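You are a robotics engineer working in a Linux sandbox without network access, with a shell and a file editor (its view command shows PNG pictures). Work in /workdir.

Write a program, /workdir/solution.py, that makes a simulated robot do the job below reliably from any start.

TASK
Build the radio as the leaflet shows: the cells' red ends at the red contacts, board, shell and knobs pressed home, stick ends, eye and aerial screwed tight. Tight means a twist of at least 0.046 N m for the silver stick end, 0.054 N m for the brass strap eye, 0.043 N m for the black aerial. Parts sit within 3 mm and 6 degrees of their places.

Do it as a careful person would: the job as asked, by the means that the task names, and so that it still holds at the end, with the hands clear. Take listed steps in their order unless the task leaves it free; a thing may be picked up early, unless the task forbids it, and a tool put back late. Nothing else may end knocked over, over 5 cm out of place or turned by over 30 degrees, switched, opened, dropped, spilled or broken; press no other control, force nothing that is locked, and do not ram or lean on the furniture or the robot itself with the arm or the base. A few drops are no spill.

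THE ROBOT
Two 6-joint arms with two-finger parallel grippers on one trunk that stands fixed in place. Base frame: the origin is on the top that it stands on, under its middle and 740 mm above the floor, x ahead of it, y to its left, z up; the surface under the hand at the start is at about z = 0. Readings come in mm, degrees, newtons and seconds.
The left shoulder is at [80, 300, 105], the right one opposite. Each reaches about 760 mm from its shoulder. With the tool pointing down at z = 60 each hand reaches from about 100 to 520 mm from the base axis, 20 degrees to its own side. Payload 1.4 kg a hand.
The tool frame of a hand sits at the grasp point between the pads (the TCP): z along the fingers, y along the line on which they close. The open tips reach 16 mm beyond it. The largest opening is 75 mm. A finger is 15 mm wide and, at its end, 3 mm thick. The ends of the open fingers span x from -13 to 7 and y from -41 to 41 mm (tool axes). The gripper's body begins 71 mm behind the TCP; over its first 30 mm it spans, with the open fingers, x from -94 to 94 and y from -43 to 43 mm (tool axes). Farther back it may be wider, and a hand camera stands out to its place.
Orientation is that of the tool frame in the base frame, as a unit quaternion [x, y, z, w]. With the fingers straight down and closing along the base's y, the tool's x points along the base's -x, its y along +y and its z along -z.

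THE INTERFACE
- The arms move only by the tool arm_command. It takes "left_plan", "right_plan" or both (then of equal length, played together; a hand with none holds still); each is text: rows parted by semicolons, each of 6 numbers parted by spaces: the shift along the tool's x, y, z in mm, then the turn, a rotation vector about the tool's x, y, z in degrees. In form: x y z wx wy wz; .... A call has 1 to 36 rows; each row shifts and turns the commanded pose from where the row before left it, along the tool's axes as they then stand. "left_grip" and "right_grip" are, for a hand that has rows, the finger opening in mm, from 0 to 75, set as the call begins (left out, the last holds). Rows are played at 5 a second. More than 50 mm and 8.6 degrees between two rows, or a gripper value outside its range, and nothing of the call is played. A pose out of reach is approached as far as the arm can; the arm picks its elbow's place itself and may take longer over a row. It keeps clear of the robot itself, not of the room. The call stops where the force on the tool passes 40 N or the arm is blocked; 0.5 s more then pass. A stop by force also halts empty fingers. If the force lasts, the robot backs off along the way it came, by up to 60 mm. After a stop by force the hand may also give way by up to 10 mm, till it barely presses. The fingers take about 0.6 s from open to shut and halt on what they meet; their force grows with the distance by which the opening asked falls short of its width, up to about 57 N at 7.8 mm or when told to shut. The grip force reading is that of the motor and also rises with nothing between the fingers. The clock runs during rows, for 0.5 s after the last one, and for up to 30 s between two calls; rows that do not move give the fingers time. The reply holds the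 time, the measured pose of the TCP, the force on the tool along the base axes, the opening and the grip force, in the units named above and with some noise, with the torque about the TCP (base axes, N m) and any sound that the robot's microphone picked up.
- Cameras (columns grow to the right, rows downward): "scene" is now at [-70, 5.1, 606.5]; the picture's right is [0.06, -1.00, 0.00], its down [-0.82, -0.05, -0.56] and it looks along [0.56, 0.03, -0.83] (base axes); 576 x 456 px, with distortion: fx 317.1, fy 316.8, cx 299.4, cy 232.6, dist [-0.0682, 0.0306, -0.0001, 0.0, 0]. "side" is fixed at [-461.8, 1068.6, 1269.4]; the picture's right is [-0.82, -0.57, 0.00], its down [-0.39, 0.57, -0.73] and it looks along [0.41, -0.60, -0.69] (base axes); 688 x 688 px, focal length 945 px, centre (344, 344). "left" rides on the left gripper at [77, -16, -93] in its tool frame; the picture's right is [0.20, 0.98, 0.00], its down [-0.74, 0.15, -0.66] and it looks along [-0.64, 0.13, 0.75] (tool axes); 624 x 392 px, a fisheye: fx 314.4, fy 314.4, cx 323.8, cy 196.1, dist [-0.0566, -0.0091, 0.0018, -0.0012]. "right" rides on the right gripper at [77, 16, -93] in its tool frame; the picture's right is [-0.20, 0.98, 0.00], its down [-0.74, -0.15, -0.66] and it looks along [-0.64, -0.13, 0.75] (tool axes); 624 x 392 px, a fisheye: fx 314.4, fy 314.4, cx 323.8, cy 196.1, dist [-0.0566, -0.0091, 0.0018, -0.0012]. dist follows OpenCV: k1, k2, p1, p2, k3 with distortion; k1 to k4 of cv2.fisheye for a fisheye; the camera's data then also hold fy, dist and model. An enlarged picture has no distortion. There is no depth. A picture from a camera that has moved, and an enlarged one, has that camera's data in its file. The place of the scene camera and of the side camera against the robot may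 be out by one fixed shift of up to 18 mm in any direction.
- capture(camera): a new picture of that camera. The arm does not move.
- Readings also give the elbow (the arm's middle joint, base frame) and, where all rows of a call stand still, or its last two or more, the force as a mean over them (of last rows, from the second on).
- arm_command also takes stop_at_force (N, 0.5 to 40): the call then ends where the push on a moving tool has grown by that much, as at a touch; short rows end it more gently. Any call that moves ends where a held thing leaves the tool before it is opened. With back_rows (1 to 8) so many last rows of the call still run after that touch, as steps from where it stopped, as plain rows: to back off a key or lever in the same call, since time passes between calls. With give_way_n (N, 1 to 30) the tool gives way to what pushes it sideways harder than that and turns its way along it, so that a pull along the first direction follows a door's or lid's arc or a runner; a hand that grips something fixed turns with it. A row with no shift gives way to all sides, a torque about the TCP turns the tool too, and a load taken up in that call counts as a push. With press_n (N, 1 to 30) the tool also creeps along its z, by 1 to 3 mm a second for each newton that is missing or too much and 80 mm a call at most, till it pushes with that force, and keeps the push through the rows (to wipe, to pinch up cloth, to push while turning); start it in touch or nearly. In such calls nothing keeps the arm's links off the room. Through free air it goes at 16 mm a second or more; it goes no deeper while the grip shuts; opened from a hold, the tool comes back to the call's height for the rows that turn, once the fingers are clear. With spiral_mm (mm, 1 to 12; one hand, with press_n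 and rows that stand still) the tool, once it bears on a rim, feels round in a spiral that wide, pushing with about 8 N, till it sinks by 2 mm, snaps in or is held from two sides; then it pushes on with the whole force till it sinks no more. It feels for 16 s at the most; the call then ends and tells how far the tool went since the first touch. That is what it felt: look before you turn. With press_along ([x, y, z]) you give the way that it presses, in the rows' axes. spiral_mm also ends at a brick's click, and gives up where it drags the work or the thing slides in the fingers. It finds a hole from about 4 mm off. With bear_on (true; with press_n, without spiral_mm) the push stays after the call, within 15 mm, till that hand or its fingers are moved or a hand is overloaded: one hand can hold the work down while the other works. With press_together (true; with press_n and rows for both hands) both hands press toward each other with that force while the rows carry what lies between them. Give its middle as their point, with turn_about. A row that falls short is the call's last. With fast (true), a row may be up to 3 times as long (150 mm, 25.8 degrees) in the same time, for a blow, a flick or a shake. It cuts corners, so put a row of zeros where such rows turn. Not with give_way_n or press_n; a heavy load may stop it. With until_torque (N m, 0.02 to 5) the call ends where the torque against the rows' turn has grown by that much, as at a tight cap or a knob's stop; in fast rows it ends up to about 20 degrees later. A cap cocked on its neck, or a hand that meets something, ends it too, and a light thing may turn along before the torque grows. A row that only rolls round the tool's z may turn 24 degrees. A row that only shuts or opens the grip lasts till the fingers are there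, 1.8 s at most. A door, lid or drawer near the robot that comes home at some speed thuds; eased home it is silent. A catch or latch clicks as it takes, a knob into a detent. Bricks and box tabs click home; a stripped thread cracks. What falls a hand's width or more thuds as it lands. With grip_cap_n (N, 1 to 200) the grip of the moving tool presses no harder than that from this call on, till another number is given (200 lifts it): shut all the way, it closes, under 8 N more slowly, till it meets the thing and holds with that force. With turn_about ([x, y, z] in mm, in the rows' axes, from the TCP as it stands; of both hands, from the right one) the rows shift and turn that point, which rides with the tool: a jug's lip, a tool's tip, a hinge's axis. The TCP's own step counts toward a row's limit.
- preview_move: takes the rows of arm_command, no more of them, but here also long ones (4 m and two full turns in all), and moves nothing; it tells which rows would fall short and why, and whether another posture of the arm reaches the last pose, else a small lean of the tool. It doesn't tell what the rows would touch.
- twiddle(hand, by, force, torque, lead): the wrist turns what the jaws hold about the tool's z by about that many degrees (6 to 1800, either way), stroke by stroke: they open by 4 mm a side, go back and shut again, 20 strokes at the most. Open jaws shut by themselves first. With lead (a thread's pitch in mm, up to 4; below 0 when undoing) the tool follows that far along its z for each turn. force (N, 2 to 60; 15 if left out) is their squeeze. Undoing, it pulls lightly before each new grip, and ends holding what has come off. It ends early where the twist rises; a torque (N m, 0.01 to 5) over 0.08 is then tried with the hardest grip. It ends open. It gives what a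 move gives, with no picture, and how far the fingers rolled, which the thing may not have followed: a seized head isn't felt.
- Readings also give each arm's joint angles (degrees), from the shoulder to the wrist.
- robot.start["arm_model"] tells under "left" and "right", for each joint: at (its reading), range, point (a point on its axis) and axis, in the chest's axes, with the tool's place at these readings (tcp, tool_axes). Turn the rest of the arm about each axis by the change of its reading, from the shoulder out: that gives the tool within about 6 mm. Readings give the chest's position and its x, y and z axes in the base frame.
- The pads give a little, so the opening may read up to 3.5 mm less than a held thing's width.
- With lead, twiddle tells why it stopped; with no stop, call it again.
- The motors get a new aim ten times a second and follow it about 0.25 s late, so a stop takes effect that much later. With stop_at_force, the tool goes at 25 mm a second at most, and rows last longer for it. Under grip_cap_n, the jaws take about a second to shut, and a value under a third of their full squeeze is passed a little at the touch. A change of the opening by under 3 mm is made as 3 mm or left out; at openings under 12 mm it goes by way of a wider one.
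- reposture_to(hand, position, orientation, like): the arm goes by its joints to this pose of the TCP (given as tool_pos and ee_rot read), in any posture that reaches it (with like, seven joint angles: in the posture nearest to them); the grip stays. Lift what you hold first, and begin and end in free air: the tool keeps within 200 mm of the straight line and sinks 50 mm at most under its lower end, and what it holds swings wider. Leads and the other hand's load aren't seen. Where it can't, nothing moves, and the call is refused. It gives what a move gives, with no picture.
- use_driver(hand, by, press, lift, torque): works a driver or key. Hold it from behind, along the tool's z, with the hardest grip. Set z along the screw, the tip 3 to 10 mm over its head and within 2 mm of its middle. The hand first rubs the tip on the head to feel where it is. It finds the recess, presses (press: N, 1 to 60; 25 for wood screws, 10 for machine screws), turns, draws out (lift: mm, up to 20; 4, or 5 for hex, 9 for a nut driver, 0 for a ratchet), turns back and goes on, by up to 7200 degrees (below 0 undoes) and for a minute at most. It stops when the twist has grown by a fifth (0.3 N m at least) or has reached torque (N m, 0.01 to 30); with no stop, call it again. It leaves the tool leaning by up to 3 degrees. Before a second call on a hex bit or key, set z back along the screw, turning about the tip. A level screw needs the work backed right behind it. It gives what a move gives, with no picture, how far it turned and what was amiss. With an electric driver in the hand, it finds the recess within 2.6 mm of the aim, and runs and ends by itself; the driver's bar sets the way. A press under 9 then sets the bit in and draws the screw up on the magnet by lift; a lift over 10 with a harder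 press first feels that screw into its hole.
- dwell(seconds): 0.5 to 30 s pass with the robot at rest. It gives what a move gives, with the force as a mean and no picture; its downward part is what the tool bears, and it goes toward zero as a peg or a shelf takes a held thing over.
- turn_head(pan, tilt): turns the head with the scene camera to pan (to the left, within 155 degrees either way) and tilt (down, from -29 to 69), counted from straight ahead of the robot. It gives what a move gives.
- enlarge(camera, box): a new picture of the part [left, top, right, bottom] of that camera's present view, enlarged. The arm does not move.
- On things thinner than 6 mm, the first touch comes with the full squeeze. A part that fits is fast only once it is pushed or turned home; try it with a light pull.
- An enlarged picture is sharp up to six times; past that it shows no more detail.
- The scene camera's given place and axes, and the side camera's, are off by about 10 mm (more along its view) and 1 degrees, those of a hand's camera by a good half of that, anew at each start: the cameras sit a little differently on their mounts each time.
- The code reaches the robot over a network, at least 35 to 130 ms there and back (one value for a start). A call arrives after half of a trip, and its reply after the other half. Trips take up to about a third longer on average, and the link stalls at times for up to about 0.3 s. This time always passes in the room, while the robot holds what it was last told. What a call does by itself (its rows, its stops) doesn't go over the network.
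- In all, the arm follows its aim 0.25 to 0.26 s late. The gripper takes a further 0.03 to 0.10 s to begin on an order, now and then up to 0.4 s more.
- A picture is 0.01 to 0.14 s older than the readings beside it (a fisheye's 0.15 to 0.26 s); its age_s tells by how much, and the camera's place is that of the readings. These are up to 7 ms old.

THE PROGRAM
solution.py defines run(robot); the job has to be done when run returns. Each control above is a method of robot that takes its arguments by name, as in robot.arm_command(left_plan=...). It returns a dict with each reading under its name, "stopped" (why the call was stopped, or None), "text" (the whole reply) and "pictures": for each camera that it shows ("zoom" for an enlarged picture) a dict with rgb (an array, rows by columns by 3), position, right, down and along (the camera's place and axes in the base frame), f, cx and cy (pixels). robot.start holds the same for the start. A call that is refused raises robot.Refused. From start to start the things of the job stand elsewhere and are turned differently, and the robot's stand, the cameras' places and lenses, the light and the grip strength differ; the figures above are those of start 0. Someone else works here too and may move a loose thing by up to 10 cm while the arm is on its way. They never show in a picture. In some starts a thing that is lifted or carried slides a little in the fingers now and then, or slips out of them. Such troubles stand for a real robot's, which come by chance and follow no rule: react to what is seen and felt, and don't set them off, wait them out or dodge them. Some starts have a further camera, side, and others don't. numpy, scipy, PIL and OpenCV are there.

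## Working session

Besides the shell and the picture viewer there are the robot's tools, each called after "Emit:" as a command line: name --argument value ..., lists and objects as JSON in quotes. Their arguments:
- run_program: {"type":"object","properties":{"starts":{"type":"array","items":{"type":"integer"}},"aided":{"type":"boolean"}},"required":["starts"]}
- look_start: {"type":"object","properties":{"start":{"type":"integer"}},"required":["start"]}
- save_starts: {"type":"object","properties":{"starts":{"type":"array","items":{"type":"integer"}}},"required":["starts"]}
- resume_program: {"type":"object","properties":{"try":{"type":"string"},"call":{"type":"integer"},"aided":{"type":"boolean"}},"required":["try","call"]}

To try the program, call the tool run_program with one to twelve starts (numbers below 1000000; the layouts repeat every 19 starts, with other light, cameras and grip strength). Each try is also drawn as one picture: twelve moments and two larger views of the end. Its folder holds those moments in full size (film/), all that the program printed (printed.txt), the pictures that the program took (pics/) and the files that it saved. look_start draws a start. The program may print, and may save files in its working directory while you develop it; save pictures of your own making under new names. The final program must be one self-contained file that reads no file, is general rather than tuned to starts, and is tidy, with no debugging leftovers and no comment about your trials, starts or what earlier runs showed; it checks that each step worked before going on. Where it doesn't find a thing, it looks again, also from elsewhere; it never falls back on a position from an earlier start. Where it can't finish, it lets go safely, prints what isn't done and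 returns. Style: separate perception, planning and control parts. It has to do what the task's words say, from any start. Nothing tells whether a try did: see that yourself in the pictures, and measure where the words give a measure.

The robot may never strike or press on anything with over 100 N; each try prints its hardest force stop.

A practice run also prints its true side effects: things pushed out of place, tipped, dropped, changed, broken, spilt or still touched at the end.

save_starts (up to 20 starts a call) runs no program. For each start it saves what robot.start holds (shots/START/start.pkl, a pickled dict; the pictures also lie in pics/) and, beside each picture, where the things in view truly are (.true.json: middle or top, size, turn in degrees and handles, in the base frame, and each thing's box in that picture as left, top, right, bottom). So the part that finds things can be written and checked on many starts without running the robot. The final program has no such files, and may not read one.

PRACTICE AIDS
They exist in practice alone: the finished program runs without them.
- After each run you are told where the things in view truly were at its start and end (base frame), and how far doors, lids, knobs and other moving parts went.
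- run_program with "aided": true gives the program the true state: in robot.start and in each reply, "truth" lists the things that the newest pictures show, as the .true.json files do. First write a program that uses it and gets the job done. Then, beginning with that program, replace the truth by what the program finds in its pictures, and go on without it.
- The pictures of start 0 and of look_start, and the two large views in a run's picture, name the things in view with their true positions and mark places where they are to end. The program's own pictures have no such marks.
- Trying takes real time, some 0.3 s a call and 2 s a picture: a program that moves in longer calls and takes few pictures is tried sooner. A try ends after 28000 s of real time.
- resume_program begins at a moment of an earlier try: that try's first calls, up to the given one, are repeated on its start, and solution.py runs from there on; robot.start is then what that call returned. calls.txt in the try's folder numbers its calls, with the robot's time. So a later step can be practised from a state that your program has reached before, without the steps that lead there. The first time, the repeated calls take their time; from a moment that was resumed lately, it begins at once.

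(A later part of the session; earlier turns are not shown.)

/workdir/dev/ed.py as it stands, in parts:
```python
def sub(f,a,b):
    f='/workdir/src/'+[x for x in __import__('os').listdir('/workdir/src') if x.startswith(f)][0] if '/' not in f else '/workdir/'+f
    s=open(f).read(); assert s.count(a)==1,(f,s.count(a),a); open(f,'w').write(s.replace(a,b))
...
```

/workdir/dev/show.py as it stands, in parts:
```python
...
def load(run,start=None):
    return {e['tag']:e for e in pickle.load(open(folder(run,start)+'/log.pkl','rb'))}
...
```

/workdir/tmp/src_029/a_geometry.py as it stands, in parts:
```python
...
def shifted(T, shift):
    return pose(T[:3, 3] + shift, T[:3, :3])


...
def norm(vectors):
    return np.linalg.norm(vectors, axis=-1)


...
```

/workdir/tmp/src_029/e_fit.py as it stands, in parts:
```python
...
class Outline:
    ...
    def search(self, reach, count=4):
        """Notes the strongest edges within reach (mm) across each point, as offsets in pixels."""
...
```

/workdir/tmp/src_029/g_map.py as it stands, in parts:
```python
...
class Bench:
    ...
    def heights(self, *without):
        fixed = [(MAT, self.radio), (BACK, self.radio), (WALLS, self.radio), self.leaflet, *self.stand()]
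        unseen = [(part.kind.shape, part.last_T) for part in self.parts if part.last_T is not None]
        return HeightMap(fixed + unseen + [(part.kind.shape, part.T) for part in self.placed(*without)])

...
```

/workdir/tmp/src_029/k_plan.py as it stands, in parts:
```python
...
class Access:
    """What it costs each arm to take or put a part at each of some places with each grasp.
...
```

```bash
cd /workdir; export PYTHONPATH=$PYTHONPATH:/workdir/dev OMP_NUM_THREADS=1 OPENBLAS_NUM_THREADS=1; cat > tmp/y2.py <<'EOF'
import re,sys,glob,numpy as np,collections
for run in sys.argv[1:]:
    S=collections.defaultdict(list); Lk=collections.defaultdict(list); Zs=collections.defaultdict(list); Cs=collections.defaultdict(list)
    for f in sorted(glob.glob(run+'*/trace.txt')):
        pend=False
        for l in open(f):
            if re.search(r'\] *insert \d',l): n=0; looks=0; zs=[]; pend=False
            if re.search(r'\] *enter$',l): n+=1; pend=True
            m=re.search(r'MISS (.*?) \[(.*?)\]',l)
            if m:
                k=m[1]; looks+=1
                if pend: zs.append(float(m[2].split()[2])); pend=False
            if re.search(r'\] *fasten \d',l): S[k].append(n); Lk[k].append(looks); Zs[k].append(zs[-1]); Cs[k]+=zs[:-1]
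    print(run)
    for k,v in S.items(): print(f'  {k:13s} first {np.mean(np.array(v)==1):.2f} mean {np.mean(v):.2f} max {max(v)} looks {np.mean(Lk[k]):.1f} entered z {min(Zs[k]):.1f}..{max(Zs[k]):.1f} caught',np.round(sorted(Cs[k]),1)[[0,-1]] if Cs[k] else '')
EOF
python tmp/y2.py runs/028 runs/029
```

```text
runs/028
  main board    first 0.50 mean 1.58 max 3 looks 7.8 entered z -0.1..2.2 caught [5.1 7. ]
  cell          first 1.00 mean 1.00 max 1 looks 5.7 entered z 1.1..4.2 caught 
  radio module  first 0.75 mean 1.33 max 3 looks 7.2 entered z -1.1..1.3 caught [7.1 7.6]
  display       first 1.00 mean 1.00 max 1 looks 5.2 entered z -1.4..0.7 caught 
  red gimbal    first 1.00 mean 1.00 max 1 looks 6.3 entered z -0.9..1.0 caught 
  blue gimbal   first 0.92 mean 1.08 max 2 looks 6.0 entered z -0.3..2.0 caught [7.9 7.9]
  switch        first 0.76 mean 1.24 max 2 looks 8.4 entered z -1.4..3.1 caught [6.2 8. ]
  front shell   first 0.75 mean 1.50 max 3 looks 16.2 entered z 1.9..4.3 caught [4.7 6.7]
  strap eye     first 0.75 mean 1.42 max 3 looks 7.3 entered z 1.0..3.8 caught [3.4 8.5]
  knob          first 0.46 mean 1.92 max 4 looks 10.4 entered z -0.9..1.1 caught [6.1 8.4]
  stick end     first 0.71 mean 1.33 max 3 looks 7.1 entered z -0.2..3.5 caught [3.8 7.9]
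  aerial        first 0.75 mean 1.50 max 5 looks 8.3 entered z 1.2..4.3 caught [3.4 9.2]
runs/029
  main board    first 0.92 mean 1.17 max 3 looks 6.9 entered z 0.4..1.6 caught [5.7 6. ]
  cell          first 1.00 mean 1.00 max 1 looks 5.5 entered z 0.2..4.9 caught 
  radio module  first 0.92 mean 1.08 max 2 looks 6.3 entered z -0.2..1.3 caught [7. 7.]
  display       first 0.83 mean 1.17 max 2 looks 6.7 entered z 0.1..1.6 caught [8.1 8.5]
  red gimbal    first 1.00 mean 1.00 max 1 looks 5.2 entered z 0.3..1.3 caught 
  blue gimbal   first 1.00 mean 1.00 max 1 looks 7.1 entered z -0.0..1.7 caught 
  switch        first 0.92 mean 1.08 max 2 looks 6.9 entered z -0.7..1.7 caught [7.6 8.5]
  front shell   first 0.42 mean 2.08 max 5 looks 17.3 entered z 1.4..4.7 caught [5.1 7.1]
  strap eye     first 1.00 mean 1.00 max 1 looks 4.9 entered z 2.1..3.3 caught 
  knob          first 0.58 mean 2.04 max 6 looks 11.4 entered z 0.2..2.4 caught [ 7.7 10. ]
  stick end     first 0.92 mean 1.08 max 2 looks 5.8 entered z 1.8..3.3 caught [6.9 7.2]
  aerial        first 0.67 mean 1.50 max 3 looks 9.5 entered z 1.0..4.4 caught [4.8 9.7]
```

```bash
cd /workdir; export PYTHONPATH=$PYTHONPATH:/workdir/dev OMP_NUM_THREADS=1 OPENBLAS_NUM_THREADS=1; cat > tmp/y3.py <<'EOF'
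import re,sys,glob,os,pickle,numpy as np
np.set_printoptions(precision=1,suppress=True,linewidth=250)
def vec(s): return np.array([float(x) for x in s.split()])
def fmt(v): return ','.join(f'{x:.1f}' for x in v)
for kind in sys.argv[2:]:
  print('==',kind)
  for f in sorted(glob.glob(sys.argv[1]+'*/trace.txt')):
    run=os.path.dirname(f); pend=False; row=[]; k=None
    for l in open(f):
        if re.search(r'\] *insert \d',l): row=[]; pend=False
        if re.search(r'\] *enter$',l): pend=True; pre=last
        m=re.match(r'\[ *(\d+).*MISS (.*?) \[(.*?)\] \[(.*?)\]',l)
        if m:
            k=m[2]; last=(int(m[1]),vec(m[3]),vec(m[4]))
            if pend and k==kind:
                d=pickle.load(open(f'{run}/keep/{last[0]:04d}_held.pkl','rb')); r=d['T1'][:3,3]-d['T'][:3,3]; a=r*(1,1,0); a/=np.linalg.norm(a); B=np.array([a,np.cross([0,0,1],a),[0,0,1]])
                row.append(f"{fmt((B@pre[1])[:2])}>{fmt(B@last[1])} t{np.linalg.norm(last[2][:2]):.1f}")
            pend=False
        if (re.search(r'\] *fasten \d',l) or 'SETBACK insert' in l) and k==kind and row: print(run[-3:],last[0],' | '.join(row),'FAIL'*('SETB' in l)); row=[]
EOF
python tmp/y3.py runs/029 knob 'front shell' aerial | cut -c1-260
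```

```text
== knob
152 675 0.8,0.8>-0.5,1.2,9.2 t0.8 | 0.0,-0.3>-1.0,-0.9,2.2 t0.8 
152 698 0.1,-0.9>0.2,0.3,2.1 t0.2 
153 860 -0.3,-0.1>-1.4,-0.2,9.1 t0.9 | 0.1,0.3>0.3,-0.9,9.1 t1.5 | -0.8,1.1>-1.2,-0.4,9.7 t1.3 | 0.0,-0.5>0.2,-1.3,9.2 t2.1 | 1.0,0.3>1.3,-0.9,1.7 t1.7 
153 886 -0.1,-0.3>0.1,0.8,1.3 t0.3 
154 596 0.1,0.4>-0.5,1.3,7.7 t2.1 | 1.0,0.0>-1.0,0.6,8.2 t1.9 | 0.9,-0.7>0.3,-0.8,7.8 t1.6 | 0.9,1.0>1.2,0.5,0.4 t1.1 
154 740 0.3,-0.7>1.6,0.2,8.2 t1.8 | 0.2,-0.9>0.8,1.8,8.1 t2.1 | 0.1,-1.4>0.1,0.2,8.1 t1.5 | -1.1,0.7>-2.2,2.2,7.9 t2.3 | 1.4,0.2>0.6,1.4,8.3 t2.5 | 1.0,-1.3>1.6,-0.5,7.9 t1.5 | -0.2,-1.4>1.5,-1.4,8.2 t1.6 | -0.2,-2.3>-0.1,-0.8,7.7 t1.5 FAIL
154 785 -0.2,-0.6>-0.1,0.3,0.9 t0.3 
155 713 0.3,-0.0>0.4,-0.6,1.1 t0.8 
155 790 0.1,-0.8>-0.2,1.3,1.2 t0.4 
156 718 0.9,0.7>0.8,-0.0,8.5 t1.4 | -0.6,0.6>-1.3,-0.6,1.5 t0.9 
156 750 -0.4,0.2>-0.0,-0.0,1.8 t0.5 
159 1024 0.4,-0.0>0.4,-0.3,1.4 t0.8 
159 1098 -0.0,0.3>1.1,1.5,8.9 t1.1 | -0.6,-0.7>1.3,-1.6,8.7 t0.6 | -0.2,-0.4>0.1,0.2,1.8 t0.3 
162 623 0.2,-0.0>-1.1,0.4,1.5 t1.2 
162 685 -0.1,0.1>0.4,-0.5,1.9 t0.4 
163 720 -0.2,0.2>0.3,0.6,0.4 t1.0 
163 794 -0.5,-0.2>-0.6,-0.0,0.3 t0.2 
165 798 0.2,0.4>-2.3,-0.8,9.2 t1.9 | -0.2,0.3>-1.1,-0.3,8.8 t1.7 | 0.6,-0.5>-1.3,-1.0,8.8 t1.0 | 0.6,1.0>-1.0,1.5,9.0 t1.2 | 0.6,-1.5>-0.9,-0.9,9.2 t1.8 | 1.0,0.3>0.5,0.5,1.1 t1.0 
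165 878 -0.2,-0.6>1.4,0.6,8.6 t1.0 | -0.5,-1.1>-0.1,-0.1,9.1 t1.4 | -0.2,-0.3>-1.1,1.1,1.7 t1.1 
167 789 0.3,0.6>-0.0,0.5,9.6 t2.0 | -0.5,0.0>-0.2,0.2,9.6 t0.8 | -0.4,-0.1>-1.7,-1.8,10.0 t2.6 | 1.8,0.6>0.3,-0.3,9.7 t2.3 | 0.3,1.0>0.3,0.7,9.7 t1.2 | -0.6,1.5>-1.7,1.0,2.4 t2.3 
167 834 -0.4,-0.5>-0.8,0.5,9.7 t1.9 | -0.8,-0.9>-1.1,-0.3,2.1 t1.3 
168 591 0.4,0.4>0.6,1.0,9.1 t1.5 | 0.2,0.2>-0.9,-0.2,1.7 t0.6 
168 637 0.3,-0.5>0.1,-0.3,1.6 t1.0 
170 717 0.2,0.3>0.3,0.4,0.6 t0.3 
170 778 -0.5,-0.4>0.1,0.1,0.2 t0.7 
== front shell
152 576 1.5,-0.3>-1.8,-0.3,4.7 t0.5 
153 678 0.1,-0.9>2.6,1.6,7.0 t0.6 | -0.5,-0.1>1.9,2.4,6.6 t0.5 | -0.0,-0.8>1.3,-0.3,5.3 t0.8 | 0.4,-0.7>0.6,-0.5,3.5 t0.3 
154 455 0.3,-0.6>0.3,2.5,5.5 t1.0 | 1.6,-0.1>1.9,0.9,1.5 t0.3 
155 613 1.3,0.5>1.1,2.1,5.9 t1.1 | 2.3,0.1>0.9,0.6,3.3 t0.4 
156 500 0.4,-0.5>1.9,2.7,7.1 t0.8 | -0.2,-0.0>0.6,2.9,4.4 t0.7 
159 725 0.2,-0.7>0.5,0.3,6.6 t0.5 | 0.1,-0.3>-0.7,1.1,6.0 t0.3 | 1.2,-0.5>-0.1,0.5,5.8 t0.7 | 1.1,-0.9>1.0,-1.0,5.5 t1.2 FAIL
159 891 0.5,-0.3>0.2,-0.1,6.1 t0.9 | 1.3,-0.6>2.8,2.5,5.9 t0.7 | 1.2,-1.6>4.6,1.8,3.0 t2.1 
162 514 0.2,-0.1>-0.5,0.7,4.3 t0.4 
163 621 1.2,-0.3>0.9,0.7,5.3 t1.1 | 1.9,-0.2>1.5,0.8,5.6 t1.0 | 0.9,-1.1>1.3,-0.3,5.3 t1.4 | 0.6,1.1>1.8,2.0,6.2 t1.0 | 0.1,-0.3>0.1,0.3,2.2 t0.5 
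165 603 1.2,0.3>0.6,2.4,5.1 t0.9 | 1.0,-0.8>0.9,0.4,1.4 t0.1 
167 530 0.8,0.2>0.0,1.2,4.4 t1.2 
168 484 -0.0,0.1>-0.9,0.1,3.2 t0.1 
170 614 -0.0,-0.6>0.2,0.8,3.5 t1.1 
== aerial
152 914 0.4,-0.1>0.3,-0.2,4.4 t0.6 
153 1158 -0.1,-0.4>-1.0,-0.6,4.8 t0.6 | 3.5,-0.3>5.9,-0.9,9.7 t0.1 | 0.2,-1.1>-0.6,-0.6,4.4 t0.2 
154 1028 0.8,-0.6>-1.0,-0.4,7.3 t0.9 | 1.4,0.1>-0.5,0.7,7.1 t1.5 | 1.4,-1.0>0.8,-0.7,1.6 t0.8 
155 999 0.4,-0.5>0.7,-0.8,2.8 t0.6 
156 946 -0.0,0.1>1.5,0.9,3.2 t1.1 
159 1371 -0.6,-0.1>-1.6,0.2,8.3 t0.8 | 0.2,-0.1>0.1,0.5,2.4 t0.5 
162 918 -0.6,0.6>0.7,1.0,2.2 t1.1 
163 1025 0.4,0.4>-0.2,0.3,1.0 t6.8 
165 1113 0.9,-0.1>1.1,-0.5,9.2 t0.8 | -1.0,0.1>-1.1,0.5,3.5 t0.8 
167 1041 0.4,-0.1>0.9,0.1,3.1 t0.4 
168 844 0.5,-0.4>-0.1,-0.4,2.4 t0.7 
170 1016 0.5,0.4>0.6,0.2,1.8 t0.4 
```

```bash
cd /workdir; grep -n "carry_over" -n src/*.py; grep -n "has_entered" src/*.py; wc -l src/*.py
```

```text
src/n_skills.py:396:    def carry_over(self, seat, put=None):
src/n_skills.py:422:                self.carry_over(seat)
src/n_skills.py:453:        self.carry_over(seat, put)
src/k_plan.py:372:def has_entered(kind, height, catches):
src/n_skills.py:463:            if self.rig.snapped or has_entered(kind, height, catches) and norm(miss[:2]) < 5:
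   120 src/a_geometry.py
   166 src/b_shape.py
   257 src/c_parts.py
    77 src/d_camera.py
   119 src/e_fit.py
   356 src/f_find.py
   205 src/g_map.py
   111 src/h_arms.py
    86 src/i_calibration.py
   519 src/k_plan.py
   238 src/m_rig.py
   623 src/n_skills.py
    77 src/o_job.py
  2954 total
```

```bash
cd /workdir; sed -n 385,500p src/n_skills.py; sed -n 360,385p src/k_plan.py
```

```text
                fit = moved
        return fit.T @ inverse(anchor) if fit.support > 0.4 and fit.length > 60 else bench.radio

    def sight_load(self, seat):
        """Looks at the load and the radio. Returns the load's pose and the nearest one that it would have on its seat."""
        load, kind = self.load, self.load.part.kind
        picture = self.look_at_load(55)
        load.T = inverse(picture.tool) @ sized_up(picture, kind, picture.tool @ load.T)
        radio, actual = self.sight_radio(picture, self.bench.seat_pose(kind, seat)[:3, 3]), load.hand.T @ load.T
        return actual, nearest_twin(kind.spins, radio @ kind.seats[seat], actual)

    def carry_over(self, seat, put=None):
        """Carries the load to over its seat; put is the tool's pose there, if the load is still held as planned."""
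        load = self.load
        arm, kind, home = load.hand.arm, load.part.kind, self.bench.seat_pose(load.part.kind, seat)
        if put is None or load.has_shifted:
            load.planned = load.grasp
            staying = [(arm, shifted(load.hand.T, (home - load.hand.T @ load.T)[2, 3] * Z), -3.0)]
            access = Access([arm], kind, [home], self.bench.heights(), 'seat', self.prices + staying, [load.grasp])
            if access.costs.min() == np.inf:
                raise Setback(f'the {kind.name} has shifted too far in the fingers')
            put = access.tools[0, 0, 0]
        with self.shunning(arm, put):
            self.travel(load.hand, shifted(put, (kind.entry + kind.skirt + LIFT) * Z))

    def aim(self, seat, offset):
        """Brings the load, by sight, to just over the mouth of its guides, or this far off it. Returns that mouth."""
        load = self.load
        hand, kind = load.hand, load.part.kind
        for looks in range(16):
            actual, home = self.sight_load(seat)
            mouth = shifted(home, offset + kind.entry * Z)
            askew = turn_vector(mouth[:3, :3] @ actual[:3, :3].T)
            spin = askew[2] * (abs(askew[2]) > 0.3 + 15 / kind.radius + looks ** 2 / 150)
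            shares = hand.fine_moves(actual[:3, 3], (mouth - actual)[:3, 3], spin)[0] - (0, POISE, 0, 0)
            shares[1] *= abs(shares[1]) > 1.2
            if load.has_shifted:
                self.carry_over(seat)
            elif norm(shares[:3]) > 4.5 or norm(askew[:2]) > 1.5 + 0.1 * looks or abs(spin) > 3:
                height = max(POISE + 1.5, (actual - mouth)[2, 3] - LIFT)
                if hand.ease_to(shifted(mouth, height * Z) @ inverse(load.T)):
                    hand.go_straight(shifted(hand.T, 8 * Z))
            elif spin or np.abs(shares[:3]).max() > 0.4 + looks ** 2 / 100:
                hand.creep(actual[:3, 3], shares)
            else:
                return mouth
        raise Setback(f'the {kind.name} does not come to rest over its seat')

    def enter(self, mouth, forces):
        """Lowers the load until it is in, or has withstood each of these pushes.

        At first the shoulder alone moves, which keeps the load on its line.
        """
        hand, kind = self.load.hand, self.load.part.kind
        point = (hand.T @ self.load.T)[:3, 3]
        shares, units = hand.fine_moves(point, mouth[:3, 3] - point)
        first = hand.joints + np.arange(1.2, shares[1] + 4.5, 1.2)[:, None] * units[1]
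        inside = shifted(mouth, (kind.stop - kind.entry) * Z) @ inverse(self.load.T)
        goal = shifted(inside, -(0.5 if kind.spare else 3) * Z)
        path = np.vstack([first, hand.arm.backward(straight(hand.arm.forward(first[-1]), goal, 1.5)[1:])])
        for force in forces:
            if hand.T[2, 3] > inside[2, 3] + 1 + 0.1 * kind.entry and not self.rig.snapped:
                hand.feel_along(path[~(hand.arm.forward(path)[:, 2, 3] > hand.T[2, 3] - 0.5)], force)

    def insert(self, seat, put):
        """Carries the load to its seat and gets it into its guides, trying afresh wherever it is caught."""
        load = self.load
        hand, kind = load.hand, load.part.kind
        self.carry_over(seat, put)
        self.rig.heard, catches = '', []
        for _ in range(8):
            ray = (hand.T @ load.T - hand.T @ self.rig.calibration.mount(hand.arm))[:3, 3]
            offset = next_aim(kind, catches, ray)
            self.enter(self.aim(seat, offset), kind.pushes)
            actual, home = self.sight_load(seat)
            miss = apply(actual, kind.middle) - apply(home, kind.middle)
            raised = np.cross(Z, turn_vector(actual[:3, :3] @ home[:3, :3].T))
            height = miss[2] + 0.4 * max(norm(raised) - 1.5, 0)
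            if self.rig.snapped or has_entered(kind, height, catches) and norm(miss[:2]) < 5:
                return
            catches.append((offset, miss - kind.entry * Z, raised))
            lift = max(kind.entry + POISE - miss[2], 2.5) + kind.radius * np.radians(norm(raised))
            if lift < 5:
                hand.creep(actual[:3, 3], np.array([0, -lift, 0, 0]))
            else:
                hand.go_straight(shifted(hand.T, (lift + 2) * Z))
        self.prices.append((hand.arm, home @ inverse(load.T), SHUNNED))
        raise Setback(f'the {kind.name} does not go into its guides')

    # ---- making it fast

    def press_home(self, hand):
        """Pushes ever harder until a snap is heard. True if it was."""
        for force in (10, 16, 23, 30, 30):
            if not self.rig.snapped:
                hand.press(force, 1.2)
        hand.ease_off()
        return self.rig.snapped

    def push_down(self, part):
        """Presses a part home with the shut fingertips."""
        top = apply(part.T, part.kind.crown)
        arm, tool = plan_push({arm: hand.joints for arm, hand in self.rig.hands.items()}, top, self.bench.heights())
        hand = self.call_out(arm)
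        self.travel(hand, shifted(tool, (part.kind.stop + LIFT) * Z), 0)
        hand.ease_to(shifted(tool, (part.kind.stop + 8) * Z))
        self.rig.heard = ''
        hand.feel_to(shifted(tool, -2 * Z), 6)
        part.fast = self.press_home(hand)
        for radius in (3.5, 5.5):
            if part.kind is FRONT and not part.fast:
                hand.rub(8, radius)
                part.fast = self.press_home(hand)
        self.back_off(hand)
        if not part.fast:
            self.check(part, hand, tolerance=1.2)
    tools = np.array([pose(point + TIP * Z, rot_z(yaw) @ DOWN) for yaw in range(0, 360, 15)])
    options = []
    for arm, now in postures.items():
        q = arm.backward(tools)
        costs = strain(arm, q) + strain(arm, arm.backward(tools + LIFT * UPWARD))
        costs += crowding(heights, tools + 3 * UPWARD, *hand_points(arm, 0, 0)) + np.nan_to_num(norm(q - now)) / 40
        options += [(cost, arm, tool) for cost, tool in zip(costs, tools) if cost < np.inf]
    if not options:
        raise Setback('no hand can press there')
    return min(options, key=lambda option: option[0])[1:]


def has_entered(kind, height, catches):
    """Is a part that has been pushed down to this height over its seat inside its guides?

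    A thread's lead-in is so short that a height in doubt counts only against one at which the part was caught.
    """
    if kind.fastening != 'screw':
        return height < (kind.entry + kind.stop) / 2
    return height < kind.stop + 2.1 or any(abs(place[2] + kind.stop - height) < 1.6 for _, place, _ in catches)


def next_aim(kind, catches, ray):
    """Where the mouth of a part's guides most likely lies, against where it is seen along this ray.

    For each time that the part seemed caught, catches holds where it was aimed and where it was then seen, both
```

```bash
cd /workdir; export PYTHONPATH=$PYTHONPATH:/workdir/dev OMP_NUM_THREADS=1 OPENBLAS_NUM_THREADS=1
python - <<'E'
from ed import *
sub('n_', """            access = Access([arm], kind, [home], self.bench.heights(), 'seat', self.prices + staying, [load.grasp])
""", """            nearly = shifted(home, 2.5 * Z)
            access = Access([arm], kind, [nearly], self.bench.heights(), 'seat', self.prices + staying, [load.grasp])
""")
sub('k_', "height < kind.stop + 2.1 or", "height < kind.stop + 2.5 or")
E
grep -n "stop=" src/c_parts.py | cut -c1-170; python dev/build.py dev; timeout 560 python dev/fake.py 1 2>&1 | tail -8 | cut -c1-200
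```

```text
3031 lines
   leg left 52 False 29.4
   leg left 0 True 4.3
stick end 432 751
   leg right 52 False 29.7
   leg left 0 True 4.8
aerial 493 902
   leg left 15 True 15.5
538 1024.1999999999962
```

```bash
cd /workdir; export PYTHONPATH=$PYTHONPATH:/workdir/dev OMP_NUM_THREADS=1 OPENBLAS_NUM_THREADS=1
cp -r src tmp/src_030; python dev/build.py final; wc -l solution.py; awk 'length>130' solution.py | wc -l; grep -n "print(\|open(\|truth\|TODO\|debug" solution.py | cut -c1-160; cat src/o_job.py; head -40 solution.py
```

```text
2955 lines
2955 solution.py
0
2950:        print(f'Giving up: {trouble}.')
2955:    print(f'Not built in: {", ".join(left)}.' if left else 'The radio is built.')


# ======================================================================
# The job
# ======================================================================

PATIENCE = 12  # so many setbacks are borne in one step


def open_steps(bench):
    """The (kind, seat) pairs that are not done yet, in the leaflet's order."""
    done = {(part.kind, part.seat) for part in bench.parts if part.fast} if bench else set()
    return [(kind, seat) for kind in LEAFLET_ORDER for seat in range(len(kind.seats)) if (kind, seat) not in done]


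def get_ready(builder):
    for attempts_left in (2, 1, 0):
        try:
            builder.park_both()
            builder.find_bench()
            for arm in builder.rig.hands:
                builder.calibrate(arm)
            return builder.survey()
        except Exception:
            if not attempts_left:
                raise


def build_in(builder, kind, seat):
    """Brings a part to this seat, by way of the table where it has to be taken anew, or else makes it fast there."""
    seated = [part for part in builder.bench.parts if part.seat is not None]
    for part in seated:
        if (part.kind, part.seat) == (kind, seat):
            return builder.finish(part)
    part = builder.choose(kind, seat)
    if kind is FRONT:
        for inner in seated:
            uncovered = kind.shape.distance((inverse(part.T) @ inner.T)[None, :3, 3])[0] > 60
            if inner.kind.fastening == 'set' and uncovered:
                builder.check(inner)
    for _ in range(6):
        leg = builder.line_up(part, seat)
        builder.take(part, leg)
        if leg.last:
            builder.insert(seat, leg.put)
            return builder.fasten(seat)
        builder.set_down(seat, leg.put)
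    raise Setback(f'the {kind.name} does not come to lie so that it can be built in')


def build(builder):
    setbacks, troubled = collections.Counter(), False
    while steps := open_steps(builder.bench):
        try:
            if troubled:
                builder.recover(steps[0][1])
            troubled = False
            build_in(builder, *steps[0])
        except Exception:
            setbacks[steps[0]] += 1
            if setbacks[steps[0]] > PATIENCE:
                raise
            troubled = True


def run(robot):
    builder = Builder(robot)
    try:
        get_ready(builder)
        build(builder)
    except Exception as trouble:
        print(f'Giving up: {trouble}.')
    for _ in range(3):
            builder.stand_clear()
    left = [kind.name for kind, _ in open_steps(builder.bench)]
    print(f'Not built in: {", ".join(left)}.' if left else 'The radio is built.')
"""Builds the kit radio with two arms.

Parts of this file:
  geometry    poses and rotations
  shapes      what the kit's parts and the fingers look like
  perception  cameras, fitting shapes to pictures, finding parts
  arms        kinematics and the correction of the readings by sight
  planning    grasps, views, free places and paths
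  control     moves and the skills made of them
  job         the leaflet's steps

Lengths are in mm, angles in degrees, forces in N. Poses are 4 x 4 matrices.
"""
import collections
import contextlib
import functools
import itertools
from dataclasses import dataclass, replace

import cv2
import numpy as np
from scipy.spatial import ConvexHull
from scipy.spatial.transform import Rotation


class Setback(Exception):
    """A step went otherwise than planned."""


# ======================================================================
# Geometry
# ======================================================================

X, Y, Z = np.eye(3)
DOWN = np.diag([-1.0, 1.0, -1.0])  # fingers straight down, hand camera toward the robot
UPWARD = np.outer(np.eye(4)[2], np.eye(4)[3])  # added to poses, it lifts them by a millimetre


def rot_x(angle):
    c, s = np.cos(np.radians(angle)), np.sin(np.radians(angle))
```

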